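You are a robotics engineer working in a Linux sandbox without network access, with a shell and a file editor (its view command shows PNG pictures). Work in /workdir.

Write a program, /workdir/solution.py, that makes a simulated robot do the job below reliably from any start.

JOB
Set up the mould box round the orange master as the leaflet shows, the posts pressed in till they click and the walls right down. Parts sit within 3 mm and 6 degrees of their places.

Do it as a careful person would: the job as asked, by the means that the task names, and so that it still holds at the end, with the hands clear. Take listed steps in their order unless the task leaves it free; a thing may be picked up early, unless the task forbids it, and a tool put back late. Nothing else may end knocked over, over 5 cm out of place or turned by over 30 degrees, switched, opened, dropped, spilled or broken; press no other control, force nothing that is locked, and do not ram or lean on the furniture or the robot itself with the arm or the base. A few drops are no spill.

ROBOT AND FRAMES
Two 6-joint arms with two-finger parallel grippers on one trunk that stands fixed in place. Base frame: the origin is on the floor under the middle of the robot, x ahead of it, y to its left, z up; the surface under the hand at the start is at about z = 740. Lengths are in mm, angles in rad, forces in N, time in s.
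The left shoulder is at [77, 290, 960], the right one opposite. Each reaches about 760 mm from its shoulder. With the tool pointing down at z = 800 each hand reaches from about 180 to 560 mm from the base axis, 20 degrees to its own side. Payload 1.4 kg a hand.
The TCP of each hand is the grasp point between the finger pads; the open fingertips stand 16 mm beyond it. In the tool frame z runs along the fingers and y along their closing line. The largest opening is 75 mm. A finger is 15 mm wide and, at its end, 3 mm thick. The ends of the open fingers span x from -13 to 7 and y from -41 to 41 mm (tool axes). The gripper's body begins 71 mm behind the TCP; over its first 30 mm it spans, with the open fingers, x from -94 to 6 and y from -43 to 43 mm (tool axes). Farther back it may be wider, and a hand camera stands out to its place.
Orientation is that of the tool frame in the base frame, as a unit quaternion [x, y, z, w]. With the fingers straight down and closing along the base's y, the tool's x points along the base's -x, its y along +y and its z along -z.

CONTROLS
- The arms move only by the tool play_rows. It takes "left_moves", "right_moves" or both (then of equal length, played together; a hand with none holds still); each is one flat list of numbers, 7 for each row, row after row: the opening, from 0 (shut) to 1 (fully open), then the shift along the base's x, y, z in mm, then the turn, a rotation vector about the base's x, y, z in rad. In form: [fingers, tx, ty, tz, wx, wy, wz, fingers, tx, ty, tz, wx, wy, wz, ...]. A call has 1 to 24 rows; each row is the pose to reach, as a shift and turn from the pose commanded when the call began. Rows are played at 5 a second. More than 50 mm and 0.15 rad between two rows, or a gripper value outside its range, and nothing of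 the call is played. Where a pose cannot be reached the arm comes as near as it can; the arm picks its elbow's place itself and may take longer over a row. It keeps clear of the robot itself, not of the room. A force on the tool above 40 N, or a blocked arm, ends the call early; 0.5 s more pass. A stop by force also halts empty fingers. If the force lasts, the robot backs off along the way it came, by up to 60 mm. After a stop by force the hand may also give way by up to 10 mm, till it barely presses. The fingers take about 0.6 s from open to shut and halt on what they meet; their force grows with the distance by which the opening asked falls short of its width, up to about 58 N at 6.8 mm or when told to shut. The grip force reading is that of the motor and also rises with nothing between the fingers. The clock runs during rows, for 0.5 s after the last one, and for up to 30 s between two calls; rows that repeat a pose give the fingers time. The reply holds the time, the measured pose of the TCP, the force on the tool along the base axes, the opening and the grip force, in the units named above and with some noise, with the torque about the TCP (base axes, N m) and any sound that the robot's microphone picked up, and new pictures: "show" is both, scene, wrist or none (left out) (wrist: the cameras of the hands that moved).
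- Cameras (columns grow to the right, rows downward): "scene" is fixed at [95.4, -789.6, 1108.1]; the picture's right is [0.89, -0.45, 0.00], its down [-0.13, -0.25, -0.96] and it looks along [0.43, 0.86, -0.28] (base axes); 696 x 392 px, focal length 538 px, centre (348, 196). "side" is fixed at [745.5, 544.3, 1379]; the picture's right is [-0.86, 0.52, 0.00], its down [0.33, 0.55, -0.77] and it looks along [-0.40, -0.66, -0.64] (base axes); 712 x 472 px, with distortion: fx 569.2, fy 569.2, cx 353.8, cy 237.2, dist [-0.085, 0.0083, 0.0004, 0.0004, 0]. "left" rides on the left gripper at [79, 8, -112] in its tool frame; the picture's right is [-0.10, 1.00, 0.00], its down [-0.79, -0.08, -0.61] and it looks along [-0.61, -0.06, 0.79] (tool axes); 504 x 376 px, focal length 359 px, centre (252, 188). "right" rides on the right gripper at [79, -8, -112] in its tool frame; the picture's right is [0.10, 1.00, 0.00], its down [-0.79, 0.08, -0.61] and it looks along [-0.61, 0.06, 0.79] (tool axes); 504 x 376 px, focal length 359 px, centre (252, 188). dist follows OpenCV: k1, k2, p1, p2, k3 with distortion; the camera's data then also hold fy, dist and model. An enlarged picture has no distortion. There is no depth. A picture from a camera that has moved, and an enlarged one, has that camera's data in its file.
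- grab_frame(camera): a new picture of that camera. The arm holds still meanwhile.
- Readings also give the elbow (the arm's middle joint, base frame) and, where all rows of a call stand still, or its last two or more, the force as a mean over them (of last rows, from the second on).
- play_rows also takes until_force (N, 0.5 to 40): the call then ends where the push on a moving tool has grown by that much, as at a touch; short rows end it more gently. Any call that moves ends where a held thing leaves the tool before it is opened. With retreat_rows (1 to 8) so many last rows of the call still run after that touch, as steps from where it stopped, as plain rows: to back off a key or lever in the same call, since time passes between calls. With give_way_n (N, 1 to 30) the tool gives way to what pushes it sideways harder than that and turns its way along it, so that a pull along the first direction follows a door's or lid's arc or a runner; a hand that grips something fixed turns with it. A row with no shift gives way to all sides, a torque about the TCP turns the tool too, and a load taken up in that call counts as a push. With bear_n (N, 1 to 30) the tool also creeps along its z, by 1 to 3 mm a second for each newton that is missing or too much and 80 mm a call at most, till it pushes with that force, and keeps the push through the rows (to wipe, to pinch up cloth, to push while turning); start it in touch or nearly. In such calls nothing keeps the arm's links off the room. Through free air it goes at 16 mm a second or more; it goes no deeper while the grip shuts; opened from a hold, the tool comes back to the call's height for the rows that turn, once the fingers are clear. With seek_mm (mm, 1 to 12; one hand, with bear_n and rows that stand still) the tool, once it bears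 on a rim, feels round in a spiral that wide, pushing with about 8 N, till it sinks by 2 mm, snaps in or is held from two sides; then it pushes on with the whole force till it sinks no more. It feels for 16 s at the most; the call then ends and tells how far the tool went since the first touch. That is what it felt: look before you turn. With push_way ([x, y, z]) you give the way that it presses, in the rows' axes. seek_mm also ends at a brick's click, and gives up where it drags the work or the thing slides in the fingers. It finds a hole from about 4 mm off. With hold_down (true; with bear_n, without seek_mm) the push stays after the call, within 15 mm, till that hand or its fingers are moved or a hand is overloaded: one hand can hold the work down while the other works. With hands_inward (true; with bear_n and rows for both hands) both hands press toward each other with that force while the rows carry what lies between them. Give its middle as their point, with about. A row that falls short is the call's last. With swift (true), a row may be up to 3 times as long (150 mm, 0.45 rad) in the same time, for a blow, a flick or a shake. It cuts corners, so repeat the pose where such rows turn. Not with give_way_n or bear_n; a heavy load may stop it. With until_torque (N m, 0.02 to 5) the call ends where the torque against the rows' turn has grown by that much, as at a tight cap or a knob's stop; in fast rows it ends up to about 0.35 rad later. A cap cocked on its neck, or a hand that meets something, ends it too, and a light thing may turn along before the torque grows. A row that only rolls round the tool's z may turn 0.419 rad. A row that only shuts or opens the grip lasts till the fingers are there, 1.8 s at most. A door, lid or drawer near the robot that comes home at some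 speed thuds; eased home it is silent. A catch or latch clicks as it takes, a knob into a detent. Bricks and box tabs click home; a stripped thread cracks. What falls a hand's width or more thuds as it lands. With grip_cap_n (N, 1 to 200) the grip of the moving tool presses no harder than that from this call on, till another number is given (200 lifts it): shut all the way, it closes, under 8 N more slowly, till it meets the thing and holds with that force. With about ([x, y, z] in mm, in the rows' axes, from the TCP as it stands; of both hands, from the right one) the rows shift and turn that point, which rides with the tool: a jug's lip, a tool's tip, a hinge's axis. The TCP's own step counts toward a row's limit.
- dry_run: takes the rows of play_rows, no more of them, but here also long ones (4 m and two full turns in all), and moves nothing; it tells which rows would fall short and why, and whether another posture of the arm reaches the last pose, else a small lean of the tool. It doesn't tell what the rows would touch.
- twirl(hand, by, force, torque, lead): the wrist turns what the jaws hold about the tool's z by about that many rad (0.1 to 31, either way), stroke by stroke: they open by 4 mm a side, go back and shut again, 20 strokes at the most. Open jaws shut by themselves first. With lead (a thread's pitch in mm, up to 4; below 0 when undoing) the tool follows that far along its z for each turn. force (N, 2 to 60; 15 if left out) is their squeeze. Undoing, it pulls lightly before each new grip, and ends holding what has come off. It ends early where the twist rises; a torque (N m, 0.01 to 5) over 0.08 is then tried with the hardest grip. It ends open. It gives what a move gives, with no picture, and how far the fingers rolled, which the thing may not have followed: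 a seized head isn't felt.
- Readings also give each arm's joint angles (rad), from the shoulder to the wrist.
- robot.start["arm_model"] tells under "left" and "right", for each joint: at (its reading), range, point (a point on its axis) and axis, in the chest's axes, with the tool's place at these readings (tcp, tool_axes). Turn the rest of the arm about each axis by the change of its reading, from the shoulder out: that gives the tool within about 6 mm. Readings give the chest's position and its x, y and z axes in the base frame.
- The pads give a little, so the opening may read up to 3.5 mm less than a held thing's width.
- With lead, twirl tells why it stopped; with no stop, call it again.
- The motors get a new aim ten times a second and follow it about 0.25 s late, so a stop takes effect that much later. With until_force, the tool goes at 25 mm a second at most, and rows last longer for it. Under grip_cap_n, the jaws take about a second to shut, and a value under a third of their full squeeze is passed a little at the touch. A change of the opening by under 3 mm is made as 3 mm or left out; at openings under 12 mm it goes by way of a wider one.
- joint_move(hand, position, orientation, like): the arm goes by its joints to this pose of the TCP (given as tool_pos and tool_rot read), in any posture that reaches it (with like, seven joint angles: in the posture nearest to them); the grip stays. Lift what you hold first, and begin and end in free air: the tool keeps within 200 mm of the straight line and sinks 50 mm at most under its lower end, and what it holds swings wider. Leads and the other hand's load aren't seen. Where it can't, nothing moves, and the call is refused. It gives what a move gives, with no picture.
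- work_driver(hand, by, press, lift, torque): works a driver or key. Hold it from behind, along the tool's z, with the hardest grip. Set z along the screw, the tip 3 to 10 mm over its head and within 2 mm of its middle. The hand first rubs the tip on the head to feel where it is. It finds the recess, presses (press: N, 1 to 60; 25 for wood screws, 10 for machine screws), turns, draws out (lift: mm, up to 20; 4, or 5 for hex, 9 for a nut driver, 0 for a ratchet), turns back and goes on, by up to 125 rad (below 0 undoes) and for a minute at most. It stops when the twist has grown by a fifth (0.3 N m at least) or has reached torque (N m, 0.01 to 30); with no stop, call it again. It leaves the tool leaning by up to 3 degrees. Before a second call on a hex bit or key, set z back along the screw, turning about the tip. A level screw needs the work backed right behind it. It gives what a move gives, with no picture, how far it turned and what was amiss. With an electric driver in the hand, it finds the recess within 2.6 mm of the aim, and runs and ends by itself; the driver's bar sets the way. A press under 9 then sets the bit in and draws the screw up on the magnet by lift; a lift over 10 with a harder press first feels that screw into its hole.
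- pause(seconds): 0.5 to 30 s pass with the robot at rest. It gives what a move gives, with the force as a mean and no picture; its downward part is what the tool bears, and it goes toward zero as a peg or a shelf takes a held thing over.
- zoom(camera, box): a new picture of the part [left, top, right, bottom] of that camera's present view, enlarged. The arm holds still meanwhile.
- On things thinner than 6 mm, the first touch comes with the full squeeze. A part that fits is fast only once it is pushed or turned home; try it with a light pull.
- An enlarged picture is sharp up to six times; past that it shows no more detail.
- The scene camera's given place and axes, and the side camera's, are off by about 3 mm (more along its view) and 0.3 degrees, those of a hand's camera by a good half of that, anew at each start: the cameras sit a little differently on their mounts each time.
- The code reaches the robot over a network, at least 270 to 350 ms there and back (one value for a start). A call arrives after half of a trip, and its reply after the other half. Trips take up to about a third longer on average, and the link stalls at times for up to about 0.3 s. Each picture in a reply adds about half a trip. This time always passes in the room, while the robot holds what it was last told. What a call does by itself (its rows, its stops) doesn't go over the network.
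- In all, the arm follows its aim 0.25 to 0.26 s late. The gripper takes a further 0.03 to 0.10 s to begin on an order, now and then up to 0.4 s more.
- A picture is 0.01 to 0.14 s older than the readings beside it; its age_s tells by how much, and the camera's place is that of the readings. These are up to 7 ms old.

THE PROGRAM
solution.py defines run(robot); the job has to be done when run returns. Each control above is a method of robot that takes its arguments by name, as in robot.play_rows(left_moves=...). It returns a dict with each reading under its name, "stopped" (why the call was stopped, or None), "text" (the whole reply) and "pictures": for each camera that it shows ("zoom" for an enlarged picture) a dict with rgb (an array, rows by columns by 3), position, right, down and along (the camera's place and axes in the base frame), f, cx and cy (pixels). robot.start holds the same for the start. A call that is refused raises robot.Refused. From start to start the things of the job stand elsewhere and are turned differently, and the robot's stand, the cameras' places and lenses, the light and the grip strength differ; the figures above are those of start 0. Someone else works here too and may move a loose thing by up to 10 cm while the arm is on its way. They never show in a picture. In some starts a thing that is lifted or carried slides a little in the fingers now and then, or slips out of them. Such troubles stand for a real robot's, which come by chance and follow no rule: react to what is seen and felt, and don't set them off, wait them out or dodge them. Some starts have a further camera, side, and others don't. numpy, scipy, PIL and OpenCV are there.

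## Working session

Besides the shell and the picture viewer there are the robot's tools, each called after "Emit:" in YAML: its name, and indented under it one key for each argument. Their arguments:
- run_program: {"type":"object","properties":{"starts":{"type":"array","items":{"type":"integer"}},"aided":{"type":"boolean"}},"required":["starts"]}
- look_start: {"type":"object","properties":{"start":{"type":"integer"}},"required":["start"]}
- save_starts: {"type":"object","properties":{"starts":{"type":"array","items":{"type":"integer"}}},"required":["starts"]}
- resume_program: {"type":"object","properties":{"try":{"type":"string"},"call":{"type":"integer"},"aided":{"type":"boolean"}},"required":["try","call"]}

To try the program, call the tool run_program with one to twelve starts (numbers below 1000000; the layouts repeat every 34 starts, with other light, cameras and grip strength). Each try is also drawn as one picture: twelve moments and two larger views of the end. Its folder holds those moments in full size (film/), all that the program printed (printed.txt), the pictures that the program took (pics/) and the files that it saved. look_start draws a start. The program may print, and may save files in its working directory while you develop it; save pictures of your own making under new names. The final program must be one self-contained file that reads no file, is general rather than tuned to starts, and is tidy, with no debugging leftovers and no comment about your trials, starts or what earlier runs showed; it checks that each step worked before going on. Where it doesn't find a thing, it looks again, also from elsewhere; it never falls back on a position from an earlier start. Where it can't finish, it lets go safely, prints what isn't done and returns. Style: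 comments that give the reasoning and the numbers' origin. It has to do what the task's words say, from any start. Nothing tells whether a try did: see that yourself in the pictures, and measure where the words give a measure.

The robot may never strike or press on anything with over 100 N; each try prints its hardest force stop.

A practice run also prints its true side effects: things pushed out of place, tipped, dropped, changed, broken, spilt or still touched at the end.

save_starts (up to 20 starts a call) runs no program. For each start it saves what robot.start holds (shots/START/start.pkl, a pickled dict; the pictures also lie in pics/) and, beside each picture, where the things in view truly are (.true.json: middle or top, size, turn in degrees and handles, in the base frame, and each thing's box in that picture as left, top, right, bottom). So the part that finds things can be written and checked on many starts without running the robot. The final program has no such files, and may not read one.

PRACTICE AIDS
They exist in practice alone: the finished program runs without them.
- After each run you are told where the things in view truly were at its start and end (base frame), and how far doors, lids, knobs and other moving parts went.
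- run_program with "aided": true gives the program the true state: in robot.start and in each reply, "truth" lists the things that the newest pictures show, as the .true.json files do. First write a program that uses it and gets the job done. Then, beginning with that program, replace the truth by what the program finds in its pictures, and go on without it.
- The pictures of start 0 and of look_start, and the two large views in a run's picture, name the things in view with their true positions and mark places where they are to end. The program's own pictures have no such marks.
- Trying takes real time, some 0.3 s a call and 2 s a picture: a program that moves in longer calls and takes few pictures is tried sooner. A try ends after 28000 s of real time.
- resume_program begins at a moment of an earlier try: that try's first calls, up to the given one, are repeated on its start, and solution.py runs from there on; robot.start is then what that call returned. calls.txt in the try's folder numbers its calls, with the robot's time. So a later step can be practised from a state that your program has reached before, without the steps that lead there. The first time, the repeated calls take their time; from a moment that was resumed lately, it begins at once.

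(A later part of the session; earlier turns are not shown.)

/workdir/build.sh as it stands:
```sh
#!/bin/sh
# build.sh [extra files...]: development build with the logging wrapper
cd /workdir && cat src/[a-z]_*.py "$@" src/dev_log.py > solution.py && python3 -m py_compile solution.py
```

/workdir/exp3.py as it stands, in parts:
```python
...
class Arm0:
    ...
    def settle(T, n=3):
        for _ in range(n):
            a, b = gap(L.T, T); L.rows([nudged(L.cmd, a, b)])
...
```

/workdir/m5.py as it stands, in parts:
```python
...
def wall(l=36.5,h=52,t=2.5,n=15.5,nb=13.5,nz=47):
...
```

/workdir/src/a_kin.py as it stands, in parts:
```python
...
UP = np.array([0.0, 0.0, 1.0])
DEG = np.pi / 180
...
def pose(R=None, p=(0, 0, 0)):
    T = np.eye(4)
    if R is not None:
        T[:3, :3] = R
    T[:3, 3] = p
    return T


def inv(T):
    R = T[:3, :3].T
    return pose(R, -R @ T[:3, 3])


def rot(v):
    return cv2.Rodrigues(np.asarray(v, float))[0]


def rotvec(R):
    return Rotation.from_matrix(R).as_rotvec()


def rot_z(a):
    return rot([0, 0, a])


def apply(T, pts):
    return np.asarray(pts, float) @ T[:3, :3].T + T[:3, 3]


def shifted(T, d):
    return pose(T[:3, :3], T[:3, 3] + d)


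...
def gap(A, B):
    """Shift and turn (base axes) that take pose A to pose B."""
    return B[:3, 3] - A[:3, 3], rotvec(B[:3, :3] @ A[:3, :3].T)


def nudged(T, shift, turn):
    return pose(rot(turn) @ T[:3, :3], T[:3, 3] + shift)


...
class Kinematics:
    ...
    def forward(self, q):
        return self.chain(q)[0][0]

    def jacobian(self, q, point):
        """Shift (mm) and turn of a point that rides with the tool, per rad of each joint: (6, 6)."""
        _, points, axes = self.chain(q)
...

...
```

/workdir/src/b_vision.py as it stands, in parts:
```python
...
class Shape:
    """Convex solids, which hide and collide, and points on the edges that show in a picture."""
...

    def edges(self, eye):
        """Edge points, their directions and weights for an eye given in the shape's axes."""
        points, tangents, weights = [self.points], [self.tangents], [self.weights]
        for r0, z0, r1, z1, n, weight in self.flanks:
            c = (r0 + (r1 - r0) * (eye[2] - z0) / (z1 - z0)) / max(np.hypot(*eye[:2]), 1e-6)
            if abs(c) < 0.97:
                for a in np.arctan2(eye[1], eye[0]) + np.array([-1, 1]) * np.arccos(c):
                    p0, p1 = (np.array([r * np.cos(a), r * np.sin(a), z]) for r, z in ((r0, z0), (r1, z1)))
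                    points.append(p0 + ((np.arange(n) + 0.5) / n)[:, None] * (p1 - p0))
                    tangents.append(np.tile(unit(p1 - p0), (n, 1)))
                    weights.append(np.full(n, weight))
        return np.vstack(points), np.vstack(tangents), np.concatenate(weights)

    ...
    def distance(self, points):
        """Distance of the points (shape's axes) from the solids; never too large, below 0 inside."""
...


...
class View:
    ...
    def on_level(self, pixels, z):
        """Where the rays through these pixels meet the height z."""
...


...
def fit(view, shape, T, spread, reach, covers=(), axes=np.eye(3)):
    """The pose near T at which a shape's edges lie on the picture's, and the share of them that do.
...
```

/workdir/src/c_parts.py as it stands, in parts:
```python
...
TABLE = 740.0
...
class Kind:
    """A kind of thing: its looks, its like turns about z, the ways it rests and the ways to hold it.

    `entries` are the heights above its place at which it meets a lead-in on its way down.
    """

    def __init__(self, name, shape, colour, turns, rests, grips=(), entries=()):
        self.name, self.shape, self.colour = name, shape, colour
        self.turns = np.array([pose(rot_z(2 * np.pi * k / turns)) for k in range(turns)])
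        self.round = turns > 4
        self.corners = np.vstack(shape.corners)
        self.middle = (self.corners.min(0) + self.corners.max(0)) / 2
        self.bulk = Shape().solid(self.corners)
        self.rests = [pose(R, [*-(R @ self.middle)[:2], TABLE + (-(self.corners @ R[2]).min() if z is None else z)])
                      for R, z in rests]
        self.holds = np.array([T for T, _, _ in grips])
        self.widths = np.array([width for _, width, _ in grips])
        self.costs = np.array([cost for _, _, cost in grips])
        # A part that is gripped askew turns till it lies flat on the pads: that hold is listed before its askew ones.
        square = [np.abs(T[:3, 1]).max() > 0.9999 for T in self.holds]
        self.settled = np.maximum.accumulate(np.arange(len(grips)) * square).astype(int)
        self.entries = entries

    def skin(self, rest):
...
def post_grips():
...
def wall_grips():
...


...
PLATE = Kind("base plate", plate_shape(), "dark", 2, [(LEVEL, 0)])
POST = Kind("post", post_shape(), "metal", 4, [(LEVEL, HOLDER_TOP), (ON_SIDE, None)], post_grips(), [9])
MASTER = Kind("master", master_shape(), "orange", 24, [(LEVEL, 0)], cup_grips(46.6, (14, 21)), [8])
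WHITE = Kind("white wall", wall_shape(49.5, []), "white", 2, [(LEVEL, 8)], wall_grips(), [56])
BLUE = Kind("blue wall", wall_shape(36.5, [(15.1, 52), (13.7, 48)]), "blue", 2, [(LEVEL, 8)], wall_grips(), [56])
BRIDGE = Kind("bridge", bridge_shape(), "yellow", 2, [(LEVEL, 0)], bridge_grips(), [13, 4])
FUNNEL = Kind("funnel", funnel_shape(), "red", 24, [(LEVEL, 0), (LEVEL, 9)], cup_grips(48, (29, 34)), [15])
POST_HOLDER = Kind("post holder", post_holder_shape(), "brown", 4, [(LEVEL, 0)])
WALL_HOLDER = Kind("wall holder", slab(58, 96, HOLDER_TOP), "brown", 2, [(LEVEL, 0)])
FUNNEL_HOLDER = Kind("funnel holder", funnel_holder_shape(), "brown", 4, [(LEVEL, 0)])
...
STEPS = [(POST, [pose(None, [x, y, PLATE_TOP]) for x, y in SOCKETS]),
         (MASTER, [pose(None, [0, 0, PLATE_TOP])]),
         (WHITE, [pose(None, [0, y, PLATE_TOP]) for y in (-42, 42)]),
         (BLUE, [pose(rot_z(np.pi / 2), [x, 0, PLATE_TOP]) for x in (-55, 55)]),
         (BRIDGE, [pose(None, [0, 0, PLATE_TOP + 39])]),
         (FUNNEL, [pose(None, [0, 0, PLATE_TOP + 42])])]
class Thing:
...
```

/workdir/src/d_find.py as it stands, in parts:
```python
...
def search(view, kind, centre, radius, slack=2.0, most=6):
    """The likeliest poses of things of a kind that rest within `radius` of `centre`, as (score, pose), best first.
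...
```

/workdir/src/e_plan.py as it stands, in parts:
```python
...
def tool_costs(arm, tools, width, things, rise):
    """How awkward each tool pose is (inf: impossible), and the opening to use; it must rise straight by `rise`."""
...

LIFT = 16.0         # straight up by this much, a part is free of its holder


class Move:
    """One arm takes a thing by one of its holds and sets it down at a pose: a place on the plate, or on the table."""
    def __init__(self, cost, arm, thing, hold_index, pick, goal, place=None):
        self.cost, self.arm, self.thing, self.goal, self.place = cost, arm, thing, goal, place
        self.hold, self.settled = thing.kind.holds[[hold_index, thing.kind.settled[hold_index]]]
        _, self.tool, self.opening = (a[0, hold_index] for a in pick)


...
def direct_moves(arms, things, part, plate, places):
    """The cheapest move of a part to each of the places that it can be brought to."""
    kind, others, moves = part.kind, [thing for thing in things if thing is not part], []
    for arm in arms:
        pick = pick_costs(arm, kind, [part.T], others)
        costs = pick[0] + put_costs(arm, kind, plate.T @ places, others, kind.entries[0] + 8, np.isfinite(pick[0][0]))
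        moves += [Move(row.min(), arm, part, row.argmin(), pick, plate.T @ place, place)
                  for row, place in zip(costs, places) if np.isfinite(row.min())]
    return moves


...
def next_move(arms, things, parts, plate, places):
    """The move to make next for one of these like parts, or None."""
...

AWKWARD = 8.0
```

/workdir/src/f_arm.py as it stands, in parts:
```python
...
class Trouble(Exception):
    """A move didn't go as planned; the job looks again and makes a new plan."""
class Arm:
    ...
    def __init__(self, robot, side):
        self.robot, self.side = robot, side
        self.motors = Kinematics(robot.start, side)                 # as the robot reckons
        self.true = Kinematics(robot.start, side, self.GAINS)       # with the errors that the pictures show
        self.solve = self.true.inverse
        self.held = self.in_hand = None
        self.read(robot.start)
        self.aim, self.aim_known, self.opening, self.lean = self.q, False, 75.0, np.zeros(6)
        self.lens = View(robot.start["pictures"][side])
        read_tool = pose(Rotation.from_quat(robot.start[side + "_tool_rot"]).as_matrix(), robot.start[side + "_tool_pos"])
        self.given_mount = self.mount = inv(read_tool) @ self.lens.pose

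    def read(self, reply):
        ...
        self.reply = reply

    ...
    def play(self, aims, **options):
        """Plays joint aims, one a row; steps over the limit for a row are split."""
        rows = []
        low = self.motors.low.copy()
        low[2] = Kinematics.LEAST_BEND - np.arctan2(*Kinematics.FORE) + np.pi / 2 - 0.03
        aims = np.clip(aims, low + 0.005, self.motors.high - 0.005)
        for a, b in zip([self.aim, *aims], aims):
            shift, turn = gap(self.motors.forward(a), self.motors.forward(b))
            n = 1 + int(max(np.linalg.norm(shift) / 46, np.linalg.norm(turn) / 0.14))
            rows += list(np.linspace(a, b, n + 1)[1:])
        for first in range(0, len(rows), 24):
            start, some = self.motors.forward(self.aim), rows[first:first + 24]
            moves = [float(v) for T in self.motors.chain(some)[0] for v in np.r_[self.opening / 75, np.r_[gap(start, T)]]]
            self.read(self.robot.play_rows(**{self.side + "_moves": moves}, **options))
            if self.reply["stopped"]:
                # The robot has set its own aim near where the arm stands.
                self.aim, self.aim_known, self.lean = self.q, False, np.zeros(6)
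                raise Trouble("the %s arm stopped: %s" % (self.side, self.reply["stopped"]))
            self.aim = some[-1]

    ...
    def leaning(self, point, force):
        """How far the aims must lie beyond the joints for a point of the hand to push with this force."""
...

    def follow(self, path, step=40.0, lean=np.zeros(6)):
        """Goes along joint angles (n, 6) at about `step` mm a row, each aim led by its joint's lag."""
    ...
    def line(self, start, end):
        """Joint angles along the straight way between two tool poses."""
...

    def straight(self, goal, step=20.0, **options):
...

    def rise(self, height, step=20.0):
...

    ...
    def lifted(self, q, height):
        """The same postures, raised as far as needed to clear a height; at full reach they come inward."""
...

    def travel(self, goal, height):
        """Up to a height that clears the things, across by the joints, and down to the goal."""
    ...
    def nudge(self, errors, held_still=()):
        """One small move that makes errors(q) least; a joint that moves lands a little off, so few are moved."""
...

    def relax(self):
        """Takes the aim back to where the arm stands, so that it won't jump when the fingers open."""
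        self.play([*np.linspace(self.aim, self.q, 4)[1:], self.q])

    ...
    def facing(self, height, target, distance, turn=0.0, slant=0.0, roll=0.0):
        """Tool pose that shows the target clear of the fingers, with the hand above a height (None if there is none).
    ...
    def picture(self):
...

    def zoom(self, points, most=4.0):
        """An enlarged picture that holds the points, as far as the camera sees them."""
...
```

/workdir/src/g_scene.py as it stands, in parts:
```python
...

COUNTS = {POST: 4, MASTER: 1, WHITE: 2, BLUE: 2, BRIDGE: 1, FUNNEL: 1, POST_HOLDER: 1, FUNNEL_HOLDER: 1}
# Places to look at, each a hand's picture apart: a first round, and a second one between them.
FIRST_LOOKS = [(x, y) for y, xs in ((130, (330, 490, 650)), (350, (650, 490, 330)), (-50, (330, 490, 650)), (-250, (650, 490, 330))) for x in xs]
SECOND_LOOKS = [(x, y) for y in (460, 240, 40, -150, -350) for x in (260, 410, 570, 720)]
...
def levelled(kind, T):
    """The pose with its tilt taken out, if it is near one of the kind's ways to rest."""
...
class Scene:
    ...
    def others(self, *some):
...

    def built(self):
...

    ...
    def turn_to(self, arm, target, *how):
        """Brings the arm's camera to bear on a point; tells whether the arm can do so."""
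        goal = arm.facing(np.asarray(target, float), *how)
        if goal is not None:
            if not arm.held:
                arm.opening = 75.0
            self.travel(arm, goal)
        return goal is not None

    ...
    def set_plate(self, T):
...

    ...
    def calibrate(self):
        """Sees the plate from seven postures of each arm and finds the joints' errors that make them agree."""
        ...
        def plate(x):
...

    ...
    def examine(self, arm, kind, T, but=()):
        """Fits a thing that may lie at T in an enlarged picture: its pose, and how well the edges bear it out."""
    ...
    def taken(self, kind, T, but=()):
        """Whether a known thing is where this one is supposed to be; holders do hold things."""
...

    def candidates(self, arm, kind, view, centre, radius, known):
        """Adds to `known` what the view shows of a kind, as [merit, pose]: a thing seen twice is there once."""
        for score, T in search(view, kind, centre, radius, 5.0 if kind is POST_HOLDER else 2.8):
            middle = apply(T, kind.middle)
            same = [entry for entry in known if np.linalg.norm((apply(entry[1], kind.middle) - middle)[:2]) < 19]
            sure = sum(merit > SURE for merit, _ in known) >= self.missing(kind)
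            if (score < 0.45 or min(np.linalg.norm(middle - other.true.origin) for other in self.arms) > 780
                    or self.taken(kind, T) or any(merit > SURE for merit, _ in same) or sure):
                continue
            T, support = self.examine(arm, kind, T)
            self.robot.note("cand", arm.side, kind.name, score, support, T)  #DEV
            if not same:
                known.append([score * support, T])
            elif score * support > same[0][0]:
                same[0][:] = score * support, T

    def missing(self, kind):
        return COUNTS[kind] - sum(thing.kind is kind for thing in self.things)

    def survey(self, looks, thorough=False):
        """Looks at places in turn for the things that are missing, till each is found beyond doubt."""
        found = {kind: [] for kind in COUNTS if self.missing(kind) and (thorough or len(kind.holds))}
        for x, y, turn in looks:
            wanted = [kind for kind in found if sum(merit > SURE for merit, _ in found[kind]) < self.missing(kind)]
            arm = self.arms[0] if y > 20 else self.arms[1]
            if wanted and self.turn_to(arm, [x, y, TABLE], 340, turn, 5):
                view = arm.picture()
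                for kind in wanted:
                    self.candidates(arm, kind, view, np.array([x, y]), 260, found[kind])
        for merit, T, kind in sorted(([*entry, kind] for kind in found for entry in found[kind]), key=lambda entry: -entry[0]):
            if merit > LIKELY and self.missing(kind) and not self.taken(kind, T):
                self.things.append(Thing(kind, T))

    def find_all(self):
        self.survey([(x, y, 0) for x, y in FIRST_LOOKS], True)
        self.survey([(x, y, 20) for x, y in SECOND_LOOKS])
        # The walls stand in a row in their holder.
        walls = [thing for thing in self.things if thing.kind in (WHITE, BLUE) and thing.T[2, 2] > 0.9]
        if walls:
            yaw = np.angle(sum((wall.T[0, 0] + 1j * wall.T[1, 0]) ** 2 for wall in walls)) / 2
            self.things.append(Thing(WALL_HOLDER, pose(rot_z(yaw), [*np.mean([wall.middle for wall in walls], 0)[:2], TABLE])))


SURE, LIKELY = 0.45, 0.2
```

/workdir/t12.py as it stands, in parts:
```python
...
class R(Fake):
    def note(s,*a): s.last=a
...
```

```bash
cd /workdir && python3 - <<'E'
s=open('src/c_parts.py').read()
s=s.replace("""    `entries` are the heights above its place at which it meets a lead-in on its way down.
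    \"\"\"

    def __init__(self, name, shape, colour, turns, rests, grips=(), entries=()):""","""    `entry` is the height above its place at which it meets the lead-in on its way down.
    \"\"\"

    def __init__(self, name, shape, colour, turns, rests, grips=(), entry=0):""")
s=s.replace("        self.entries = entries\n","        self.entry, self.tip = entry, self.corners[:, 2].min() * UP\n")
for a,b in (("post_grips(), [9])","post_grips(), 9)"),("21)), [8])","21)), 8)"),("wall_grips(), [56])","wall_grips(), 56)"),("[13, 4])","4)"),("34)), [15])","34)), 15)")):
    assert a in s; s=s.replace(a,b)
open('src/c_parts.py','w').write(s)
s=open('src/e_plan.py').read()
s=s.replace("kind.entries[0] + 8","kind.entry + HOVER")
s=s.replace("""LIFT = 16.0         # straight up by this much, a part is free of its holder
""","""LIFT = 16.0         # straight up by this much, a part is free of its holder
HOVER = 7.0         # the gap at which a part is lined up over its lead-in: two of the joints' jerks
AWKWARD = 8.0       # from this cost on, a move is weighed against laying the part down and taking it anew
""").replace("\n\nAWKWARD = 8.0\n","")
open('src/e_plan.py','w').write(s.rstrip('\n')+'\n')
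s=open('src/b_vision.py').read()
s=s.replace('''    def edges(self, eye):''','''    def join(self, other, T):
        """Takes in another shape at pose T; a round one has to stand on the z axis."""
        for corners, planes in zip(other.corners, other.solids):
            self.corners.append(apply(T, corners))
            self.solids.append(planes @ inv(T))
        self.points, self.weights = np.vstack([self.points, apply(T, other.points)]), np.r_[self.weights, other.weights]
        self.tangents = np.vstack([self.tangents, other.tangents @ T[:3, :3].T])
        self.flanks += [(r0, z0 + T[2, 3], r1, z1 + T[2, 3], n, weight) for r0, z0, r1, z1, n, weight in other.flanks]

    def edges(self, eye):''')
open('src/b_vision.py','w').write(s)
s=open('src/f_arm.py').read()
s=s.replace("self.aim, self.aim_known, self.opening, self.lean = self.q, False, 75.0, np.zeros(6)","self.aim, self.aim_known, self.opening = self.q, False, 75.0")
s=s.replace("self.aim, self.aim_known, self.lean = self.q, False, np.zeros(6)","self.aim, self.aim_known = self.q, False")
s=s.replace('''    def relax(self):''','''    def settle(self, errors, tries):
        """Nudges till no error is over 1; tells whether that was reached."""
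        for _ in range(tries):
            if np.abs(errors(self.q)).max() < 1:
                return True
            self.robot.note("nudge", errors(self.q))  #DEV
            self.nudge(errors)
        return np.abs(errors(self.q)).max() < 1

    def sunk(self, q, point, depth):
        """The joint angles at which the shoulder alone has lowered a point (tool axes) by `depth`."""
        rate = self.true.jacobian(q, apply(self.true.forward(q), point))[2, 1]
        return q - np.eye(6)[1] * depth / rate

    def sink(self, point, depth):
        """Lowers by the shoulder alone: the other joints stick, so the way is an arc that is known exactly."""
        goal = self.aim.copy()
        goal[1] = self.sunk(self.q, point, depth)[1] + self.LAG[1]
        self.play([*np.linspace(self.aim, goal, 6)[1:], goal, goal])

    def relax(self):''')
open('src/f_arm.py','w').write(s)

s=open('src/g_scene.py').read()
s=s.replace("goal = arm.facing(np.asarray(target, float), *how)","goal = arm.facing(self.height() - 20, np.asarray(target, float), *how)")
i=s.index("    def candidates(self"); 
s=s[:i]+'''    def missing(self, kind):
        return COUNTS[kind] - sum(thing.kind is kind for thing in self.things)

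    def sighted(self, arm, view, kind, centre, radius, but=()):
        """What the arm's present view shows of a kind, besides the known things, as (merit, pose), best first."""
        found = []
        for score, T in search(view, kind, centre, radius, 2.8):
            reach = min(np.linalg.norm(apply(T, kind.middle) - other.true.origin) for other in self.arms)
            if score > 0.4 and reach < 760 and not self.taken(kind, T, but) and len(found) <= COUNTS[kind]:
                T, support = self.examine(arm, kind, T, but)
                self.robot.note("cand", arm.side, kind.name, score, support, T)  #DEV
                found += [(score * support, T)] * bool(support > 0.4)
        return sorted(found, key=lambda entry: -entry[0])

    def confirm(self, arm, kind, T):
        """Looks from another side, where a picture or a shadow no longer fits. Gives the thing's pose, or None."""
        middle = apply(T, kind.middle)
        for turn in (40, -40, 0):
            if self.turn_to(arm, middle, 240, turn, 25):
                for merit, again in self.sighted(arm, arm.picture(), kind, middle, 16)[:1]:
                    self.robot.note("confirm", kind.name, merit, np.linalg.norm(apply(again, kind.middle) - middle), again)  #DEV
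                    if merit > 0.28 and np.linalg.norm(apply(again, kind.middle) - middle) < 10:
                        return again
                if turn < 0:
                    break
        return None

    def survey(self, looks, kinds, thorough=False):
        """Looks at places in turn till no part of these kinds is missing. Gives the views."""
        views = []
        for x, y, turn in looks:
            wanted, arm = [kind for kind in kinds if self.missing(kind)], self.arms[0] if y > 20 else self.arms[1]
            if (wanted or thorough) and self.turn_to(arm, [x, y, TABLE], 340, turn, 5):
                views.append(arm.picture())
                found = [(*entry, kind) for kind in wanted for entry in self.sighted(arm, views[-1], kind, np.array([x, y]), 260)]
                for _, T, kind in sorted(found, key=lambda entry: -entry[0]):
                    T = self.confirm(arm, kind, T) if self.missing(kind) and not self.taken(kind, T) else None
                    if T is not None and not self.taken(kind, T):
                        self.things.append(Thing(kind, T))
        return views

    def find_all(self):
        """Finds the parts, and then the holders, which only have to be kept clear of."""
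        views = self.survey([(x, y, 0) for x, y in FIRST_LOOKS], COUNTS, True)
        views += self.survey([(x, y, 20) for x, y in SECOND_LOOKS], COUNTS)
        # The walls stand in a row in their holder.
        walls = [thing for thing in self.things if thing.kind in (WHITE, BLUE)]
        if walls:
            yaw = np.angle(sum((wall.T[0, 0] + 1j * wall.T[1, 0]) ** 2 for wall in walls)) / 2
            self.things.append(Thing(WALL_HOLDER, pose(rot_z(yaw), [*np.mean([wall.middle for wall in walls], 0)[:2], TABLE])))
        for kind in (POST_HOLDER, FUNNEL_HOLDER):
            found = [entry for view in views for entry in search(view, kind, view.on_level(view.centre, TABLE)[0], 300, 4.0, 3)]
            self.robot.note("holders", kind.name, found)  #DEV
            found = [(sum(score for score, U in found if np.linalg.norm((U - T)[:3, 3]) < 10), T) for _, T in found
                     if all(kind.bulk.distance(apply(inv(T), [[*thing.middle[:2], TABLE + 10]]))[0] > 0 for thing in self.things if thing.kind is not (POST if kind is POST_HOLDER else FUNNEL))]
            self.things += [Thing(kind, T) for _, T in sorted(found, key=lambda entry: -entry[0])[:1]]
'''
s=s.replace("COUNTS = {POST: 4, MASTER: 1, WHITE: 2, BLUE: 2, BRIDGE: 1, FUNNEL: 1, POST_HOLDER: 1, FUNNEL_HOLDER: 1}","COUNTS = {kind: len(places) for kind, places in STEPS}")
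open('src/g_scene.py','w').write(s)
E
cat > src/h_job.py <<'E'


# ---------------------------------------------------------------- the job

def like_turn(kind, T, near):
    """Of the poses that look the same as T, the one nearest to another."""
    if kind.round:
        return nudged(pose(near[:3, :3], T[:3, 3]), np.zeros(3), np.cross(near[:3, 2], T[:3, 2]))
    return max(T @ kind.turns, key=lambda U: (U[:3, :3] * near[:3, :3]).sum())


class Job(Scene):

    def assembly(self):
        shape = Shape()
        shape.join(PLATE.shape, np.eye(4))
        for thing in self.built():
            shape.join(thing.kind.shape, thing.place)
        return shape

    def see_plate(self, arm, view, reach):
        """Fits the plate with what is built on it; tells whether it is about where it was."""
        covers = self.covers(view, self.plate, arm.held, *self.built())
        covers += [(arm.held.kind.shape, view.tool @ arm.in_hand, 2.0)] if arm.held else []
        shape = self.assembly()
        T, support = max((fit(view, shape, self.plate.T, (reach, reach, 3, 0.7, 0.7, 1.5), r, covers) for r in (reach, reach / 2)),
                         key=lambda found: found[1])
        self.robot.note("plate", arm.side, support, self.plate.T, T, view.tool, [(t.kind.name, t.place) for t in self.built()])  #DEV
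        if support > 0.35:
            self.set_plate(T)
        return support > 0.35

    def see_held(self, arm, wide=False):
        """Measures how the part sits between the fingers."""
        kind = arm.held.kind
        view = arm.zoom(apply(arm.part, kind.corners))
        covers = self.covers(view, arm.held)
        starts = [np.eye(4)] + [pose(rot([0, a * DEG, 0]), [x, 0, z]) for x in (-5, 0, 5) for z in (-4, 0, 5) for a in (-8, 0, 8) if wide]
        fits = [fit(view, kind.shape, view.tool @ start @ arm.in_hand, (3, 1, 3, 1.5, 5, 1.5), reach, covers, view.tool[:3, :3])
                for start in starts for reach in ((4, 2) if start is starts[0] else (3,))]
        T, support = max(fits, key=lambda found: found[1])
        self.robot.note("held", arm.side, kind.name, support, arm.in_hand, inv(view.tool) @ T, view.tool)  #DEV
        if support < 0.45 and not wide:
            return self.see_held(arm, True)
        if support < 0.3:
            raise Trouble("the %s isn't seen in the hand" % kind.name)
        arm.in_hand = inv(view.tool) @ T

    def measure(self, arm, reach=4):
        self.see_held(arm)
        if not self.see_plate(arm, arm.picture(), reach):
            raise Trouble("the plate isn't where it was")

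    def look(self, arm, thing, radius):
        for _, T in self.sighted(arm, arm.picture(), thing.kind, thing.middle, radius, [thing])[:1]:
            thing.T = like_turn(thing.kind, T, thing.T)
            return True
        return False

    def land(self, arm, goal):
        def errors(q):
            shift, turn = gap(arm.true.forward(q) @ pose(None, [0, 0, 12]), goal @ pose(None, [0, 0, 12]))
            return np.r_[shift / 2.0, turn / (2.5 * DEG)]
        arm.straight(goal, 12)
        arm.settle(errors, 4)

    def take(self, move):
        arm, thing = move.arm, move.thing
        planned, grip = thing.T, inv(thing.T) @ move.tool
        arm.opening = 75.0
        self.travel(arm, arm.true.forward(arm.lifted(arm.solve(move.tool)[0], self.height() - 20)))
        if not self.look(arm, thing, 22):
            self.things.remove(thing)
            raise Trouble("the %s isn't where it was" % thing.kind.name)
        shift, turn = gap(planned @ grip, thing.T @ grip)
        self.robot.note("take", arm.side, thing.kind.name, planned, thing.T, grip, move.opening)  #DEV
        if np.linalg.norm(shift) > 12 or np.linalg.norm(turn) > 10 * DEG:
            raise Trouble("the %s has moved" % thing.kind.name)
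        arm.opening = move.opening
        self.land(arm, thing.T @ grip)
        self.robot.note("landed", gap(arm.tool, thing.T @ grip))  #DEV
        arm.grip(0.0)
        arm.held, arm.in_hand = thing, inv(move.settled) @ move.hold @ inv(grip)
        arm.in_hand = inv(move.settled)
        self.robot.note("gripped", arm.width, gap(arm.tool, thing.T @ grip))  #DEV
        if not -4 < arm.width - move.width < 2:
            raise Trouble("the %s wasn't gripped" % thing.kind.name)
        arm.rise(LIFT, 8)
        self.see_held(arm)

    def best_turn(self, arm, goal, rise):
        """The like turn of a goal for the held part that suits the arm best, and the opening to let go with."""
        kind = arm.held.kind
        costs, openings = tool_costs(arm, goal @ kind.turns @ inv(arm.in_hand), round(arm.width), self.others(arm.held), rise)
        if np.isinf(costs.min()):
            raise Trouble("the %s can't be set there as it is held" % kind.name)
        return kind.turns[costs.argmin()], openings[costs.argmin()]

    def offset(self, arm, place, q=None):
        """How far the held part's tip and its axes are off its place, in that place's axes (mm, rad)."""
        tip = arm.held.kind.tip
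        T = inv(self.plate.T @ place) @ arm.true.forward(arm.q if q is None else q) @ arm.in_hand
        return np.r_[apply(T, tip) - tip, rotvec(T[:3, :3])]

    def enter(self, arm, place):
        kind = arm.held.kind
        limits = np.array([0.7, 0.7, 4, 1.5 * DEG, 1.5 * DEG, (20 if kind.round else 1.5 if kind is POST else 0.8) * DEG])

        def errors(q):
            height = self.offset(arm, place, q)[2] - kind.entry
            at_entry = self.offset(arm, place, arm.sunk(q, apply(arm.in_hand, kind.tip), height))
            at_entry[2] = height - HOVER
            return at_entry / limits

        for _ in range(5):
            tool = shifted(self.plate.T @ place, kind.entry * UP) @ inv(arm.in_hand)
            hover = arm.true.forward(arm.sunk(arm.solve(tool)[0][0], apply(arm.in_hand, kind.tip), -HOVER))
            arm.straight(hover, 12)
            for _ in range(4):
                self.measure(arm)
                self.robot.note("hover", errors(arm.q))  #DEV
                if np.abs(errors(arm.q)).max() < 1.4:
                    break
                arm.settle(errors, 6)
            arm.sink(apply(arm.in_hand, kind.tip), self.offset(arm, place)[2] - max(kind.entry - 7, 0))
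            self.robot.note("sunk0", self.offset(arm, place))  #DEV
            self.measure(arm)
            self.robot.note("sunk", self.offset(arm, place))  #DEV
            if self.offset(arm, place)[2] < kind.entry - (3.3 if kind in (WHITE, BLUE) else 2.5):
                return
        raise Trouble("the %s didn't go in" % kind.name)

    def press(self, arm, place, forces):
        kind = arm.held.kind
        for force in forces:
            goal = self.plate.T @ place @ inv(arm.in_hand)
            arm.follow(arm.line(arm.tool, goal), 6, arm.leaning(apply(arm.part, kind.tip), -force * UP))
            self.robot.note("press", force, self.offset(arm, place), arm.reply["text"])  #DEV
            if "click" in arm.reply["text"]:
                break
        self.measure(arm)
        self.robot.note("pressed", self.offset(arm, place))  #DEV

    def release(self, arm, opening):
        arm.relax()
        arm.held.T = arm.part
        arm.held = None
        arm.grip(opening)
        arm.straight(arm.true.forward(arm.lifted(arm.q, self.height() - 20)), 12)

    def put(self, move):
        arm, thing, kind = move.arm, move.thing, move.thing.kind
        turn, opening = self.best_turn(arm, move.goal, kind.entry + HOVER if move.place is not None else LIFT)
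        tool = move.goal @ turn @ inv(arm.in_hand)
        self.travel(arm, arm.true.forward(arm.lifted(arm.solve(tool)[0], self.height() - 10)))
        if move.place is None:
            self.see_held(arm)
            tool = move.goal @ turn @ inv(arm.in_hand)
            self.land(arm, shifted(tool, 6 * UP))
            arm.sink(apply(arm.in_hand, kind.middle), 9)
            self.release(arm, opening)
            thing.T = levelled(kind, thing.T)
            return
        place = move.place @ turn
        self.measure(arm, 10)
        self.enter(arm, place)
        self.press(arm, place, (3, 8, 12, 16, 20, 24, 28, 32) if kind is POST else (0, 4))
        self.release(arm, opening)
        arm.grip(75.0)
        self.see_plate(arm, arm.picture(), 4)
        T, support = self.examine(arm, kind, self.plate.T @ place, [thing])
        self.robot.note("placed", kind.name, support, gap(self.plate.T @ place, T))  #DEV
        thing.place, thing.T = move.place, self.plate.T @ move.place

    def todo(self):
        for kind, places in STEPS:
            free = [place for place in places if not any(np.allclose(place, thing.place) for thing in self.built())]
            if free:
                return kind, free
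        return None

    def step(self, kind, places):
        if self.missing(kind):
            self.survey([(x, y, 0) for x, y in FIRST_LOOKS], [kind])
        parts = [thing for thing in self.things if thing.kind is kind and thing.place is None]
        move = next_move(self.arms, self.things, parts, self.plate, places) if parts else None
        if move is None:
            raise Trouble("no way was found to move a %s" % kind.name)
        self.robot.note("move", kind.name, move.arm.side, move.cost, move.hold, move.place)  #DEV
        self.take(move)
        self.put(move)
E
python3 - <<'E'
s=open('/workdir/src/e_plan.py').read()
s=s.replace("""        _, self.tool, self.opening = (a[0, hold_index] for a in pick)
""","""        self.width = thing.kind.widths[thing.kind.settled[hold_index]]
        _, self.tool, self.opening = (a[0, hold_index] for a in pick)
""")
open('/workdir/src/e_plan.py','w').write(s)
s=open('/workdir/src/h_job.py').read()
s=s.replace("""        arm.held, arm.in_hand = thing, inv(move.settled) @ move.hold @ inv(grip)
        arm.in_hand = inv(move.settled)
""","""        arm.held, arm.in_hand = thing, inv(move.settled)
""")
open('/workdir/src/h_job.py','w').write(s)
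E
cat > exp7.py <<'E'
WALL_LIMIT = 900
def run(robot):
    np.set_printoptions(precision=2, suppress=True, linewidth=200)
    S = Job(robot); S.calibrate(); S.find_all()
    robot.note("things", [(t.kind.name, t.T) for t in S.things]); print(len(S.things), "things")
    try:
        for _ in range(16):
            if S.todo() is None: break
            S.step(*S.todo())
    except Trouble as e:
        print("TROUBLE", e, len(robot.log))
    print("built", len(S.built()))
E
./build.sh exp7.py && echo ok
```

```text
ok
```

Emit:
run_program:
  starts: [65,59,53]
  aided: true

```text
start 65: the program ran to its end; ended at 313 s after 197 calls; force stops 0; side effects: mould post is still touched; picture: runs/011_start65/film.png
truly, at the start (base frame, mm): mould base plate middle [426.0, -47.0, 752.0], turned -176.0 degrees; fluted master model middle [643.0, 172.0, 756.0], turned -67.0 degrees; long white wall middle [406.0, -225.0, 774.0], turned -87.0 degrees; notched blue wall middle [454.0, -222.0, 774.0], turned -87.0 degrees; long white wall middle [502.0, -220.0, 774.0], turned -87.0 degrees; notched blue wall middle [550.0, -217.0, 774.0], turned -87.0 degrees; yellow bridge bar middle [613.0, -66.0, 749.0], turned 35.0 degrees; red pouring funnel middle [574.0, 86.0, 763.0], turned -126.0 degrees; slotted corner post middle [358.0, 134.0, 750.0], turned 48.0 degrees; slotted corner post middle [431.0, 107.0, 783.0], turned -96.0 degrees; slotted corner post middle [488.0, 153.0, 783.0], turned -96.0 degrees; slotted corner post middle [482.0, 101.0, 783.0], turned -96.0 degrees; large teal stud middle [441.0, -470.0, 760.0], turned -90.0 degrees; small orange stud middle [441.0, -512.0, 760.0], turned -90.0 degrees; small orange stud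 middle [441.0, -428.0, 760.0], turned -90.0 degrees; stud holder middle [462.0, -470.0, 749.0], turned -90.0 degrees
truly, at the end (base frame, mm): mould base plate middle [426.0, -47.0, 752.0], turned -176.0 degrees; fluted master model middle [643.0, 172.0, 756.0], turned -67.0 degrees; long white wall middle [406.0, -225.0, 774.0], turned -87.0 degrees; notched blue wall middle [454.0, -222.0, 774.0], turned -87.0 degrees; long white wall middle [502.0, -220.0, 774.0], turned -87.0 degrees; notched blue wall middle [550.0, -217.0, 774.0], turned -87.0 degrees; yellow bridge bar middle [613.0, -66.0, 749.0], turned 35.0 degrees; red pouring funnel middle [574.0, 86.0, 763.0], turned -126.0 degrees; slotted corner post middle [358.0, 134.0, 750.0], turned 48.0 degrees; slotted corner post middle [478.0, -1.0, 780.0], turned 4.0 degrees; slotted corner post middle [488.0, 153.0, 783.0], turned -96.0 degrees; slotted corner post middle [482.0, 101.0, 783.0], turned -96.0 degrees; post holder middle [459.0, 130.0, 750.0], turned -96.0 degrees; wall holder middle [478.0, -221.0, 750.0], turned -87.0 degrees; funnel holder middle [566.0, 205.0, 752.0], turned -90.0 degrees; small orange stud middle [441.0, -428.0, 760.0], turned -90.0 degrees
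cal 13 [0.7 0.8 1.1 0.5 0.9 1.1 0.7 0.6 0.9 1.4 1.9 1.4 1.4] [array([-1. ,  0.3, -0.1,  0.4, -2.3,  1.3]), array([-0.6,  0.9, -0.6, -0.7, -1.4,  0.2])]
15 things
TROUBLE the left arm stopped: stopped in row 6 (left hand): the arm was blocked; the commanded pose is now the measured one 198
built 0
cpu 28 s, wall 132 s, 197 calls {'play_rows': [73, 58.4], 'joint_move': [2, 0.4], 'grab_frame': [51, 19.9], 'zoom': [71, 24.5]}

start 59: the program ran to its end; ended at 311 s after 201 calls; force stops 0; side effects: mould post is still touched; picture: runs/011_start59/film.png
truly, at the start (base frame, mm): mould base plate middle [387.0, -17.0, 752.0], turned -174.0 degrees; fluted master model middle [670.0, 95.0, 756.0], turned 173.0 degrees; long white wall middle [336.0, -197.0, 774.0], turned -96.0 degrees; notched blue wall middle [384.0, -202.0, 774.0], turned -96.0 degrees; long white wall middle [431.0, -207.0, 774.0], turned -96.0 degrees; notched blue wall middle [479.0, -211.0, 774.0], turned -96.0 degrees; yellow bridge bar middle [593.0, -52.0, 749.0], turned 50.0 degrees; red pouring funnel middle [522.0, 357.0, 763.0], turned 139.0 degrees; slotted corner post middle [372.0, 197.0, 783.0], turned -120.0 degrees; slotted corner post middle [302.0, 175.0, 750.0], turned -83.0 degrees; slotted corner post middle [417.0, 171.0, 783.0], turned -120.0 degrees; slotted corner post middle [392.0, 126.0, 783.0], turned -120.0 degrees; post holder middle [382.0, 161.0, 750.0], turned -120.0 degrees; wall holder middle [407.0, -204.0, 750.0], turned -96.0 degrees; funnel holder middle [566.0, 255.0, 752.0], turned -90.0 degrees; small orange stud middle [441.0, -378.0, 760.0], turned -90.0 degrees
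truly, at the end (base frame, mm): mould base plate middle [387.0, -17.0, 752.0], turned -174.0 degrees; fluted master model middle [670.0, 95.0, 756.0], turned 173.0 degrees; long white wall middle [336.0, -197.0, 774.0], turned -96.0 degrees; notched blue wall middle [384.0, -202.0, 774.0], turned -96.0 degrees; long white wall middle [431.0, -207.0, 774.0], turned -96.0 degrees; notched blue wall middle [479.0, -211.0, 774.0], turned -96.0 degrees; yellow bridge bar middle [593.0, -52.0, 749.0], turned 50.0 degrees; red pouring funnel middle [522.0, 357.0, 763.0], turned 139.0 degrees; slotted corner post middle [437.0, 30.0, 780.0], turned -175.0 degrees; slotted corner post middle [302.0, 175.0, 750.0], turned -83.0 degrees; slotted corner post middle [417.0, 171.0, 783.0], turned -120.0 degrees; slotted corner post middle [391.0, 126.0, 783.0], turned -120.0 degrees; post holder middle [382.0, 161.0, 750.0], turned -120.0 degrees; wall holder middle [407.0, -204.0, 750.0], turned -96.0 degrees; small orange stud middle [441.0, -462.0, 760.0], turned -90.0 degrees; large teal stud middle [441.0, -420.0, 760.0], turned -90.0 degrees
cal 14 [0.5 0.5 0.7 0.7 0.9 0.8 0.7 0.8 0.5 1.3 0.9 1.6 1.1 1.1] [array([-0.1,  0.4, -0.8, -2.4,  0.8,  2. ]), array([ 0.3,  0.1, -0.2,  2.2,  1.3, -1.1])]
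15 things
TROUBLE the left arm stopped: stopped in row 4 (left hand): the arm was blocked; the commanded pose is now the measured one 202
built 0
cpu 29 s, wall 133 s, 201 calls {'play_rows': [74, 59.3], 'joint_move': [2, 0.4], 'grab_frame': [53, 19.3], 'zoom': [72, 23.9]}

start 53: the program ran to its end; ended at 310 s after 196 calls; force stops 0; side effects: mould post is still touched; picture: runs/011_start53/film.png
truly, at the start (base frame, mm): mould base plate middle [369.0, -19.0, 752.0], turned 11.0 degrees; fluted master model middle [665.0, 190.0, 756.0], turned 57.0 degrees; long white wall middle [325.0, -269.0, 774.0], turned -62.0 degrees; notched blue wall middle [367.0, -246.0, 774.0], turned -62.0 degrees; long white wall middle [409.0, -223.0, 774.0], turned -62.0 degrees; notched blue wall middle [452.0, -200.0, 774.0], turned -62.0 degrees; yellow bridge bar middle [586.0, -103.0, 749.0], turned 98.0 degrees; red pouring funnel middle [647.0, 14.0, 763.0], turned -103.0 degrees; slotted corner post middle [348.0, 130.0, 750.0], turned -167.0 degrees; slotted corner post middle [437.0, 155.0, 783.0], turned -91.0 degrees; slotted corner post middle [490.0, 206.0, 783.0], turned -91.0 degrees; slotted corner post middle [489.0, 154.0, 783.0], turned -91.0 degrees; wall holder middle [388.0, -235.0, 750.0], turned -62.0 degrees; small orange stud middle [441.0, -428.0, 760.0], turned -90.0 degrees; teal t-shirt middle [371.0, 689.0, 766.0], its own corners (two of the hem, then the upper outer ends) [[389.0, 681.0, 741.0], [355.0, 740.0, 741.0], [333.0, 776.0, 745.0], [437.0, 616.0, 741.0]], the middle of its top edge [371.0, 804.0, 741.0], 24% lying open; small orange stud middle [483.0, -428.0, 760.0], turned -90.0 degrees
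truly, at the end (base frame, mm): mould base plate middle [369.0, -19.0, 752.0], turned 11.0 degrees; fluted master model middle [665.0, 190.0, 756.0], turned 57.0 degrees; long white wall middle [325.0, -269.0, 774.0], turned -62.0 degrees; notched blue wall middle [367.0, -246.0, 774.0], turned -62.0 degrees; long white wall middle [409.0, -223.0, 774.0], turned -62.0 degrees; notched blue wall middle [452.0, -200.0, 774.0], turned -62.0 degrees; yellow bridge bar middle [586.0, -103.0, 749.0], turned 98.0 degrees; red pouring funnel middle [647.0, 14.0, 763.0], turned -103.0 degrees; slotted corner post middle [348.0, 130.0, 750.0], turned -167.0 degrees; slotted corner post middle [415.0, 33.0, 780.0], turned 11.0 degrees; slotted corner post middle [490.0, 206.0, 783.0], turned -91.0 degrees; slotted corner post middle [489.0, 154.0, 783.0], turned -91.0 degrees; post holder middle [463.0, 180.0, 750.0], turned -91.0 degrees; funnel holder middle [566.0, 205.0, 752.0], turned -90.0 degrees; small orange stud middle [441.0, -428.0, 760.0], turned -90.0 degrees; large teal stud middle [441.0, -470.0, 760.0], turned -90.0 degrees
cal 14 [0.5 0.5 0.6 0.7 0.6 0.7 0.7 0.6 0.3 1.1 1.  1.6 1.  1.1] [array([-0. ,  0. , -0.5, -2.1, -0.3,  0.6]), array([ 0.3,  0. , -0.3,  2.1,  1. , -0.1])]
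15 things
TROUBLE the plate isn't where it was 197
built 0
cpu 28 s, wall 132 s, 196 calls {'play_rows': [75, 58.5], 'joint_move': [2, 0.4], 'grab_frame': [53, 19.3], 'zoom': [66, 23.9]}
```

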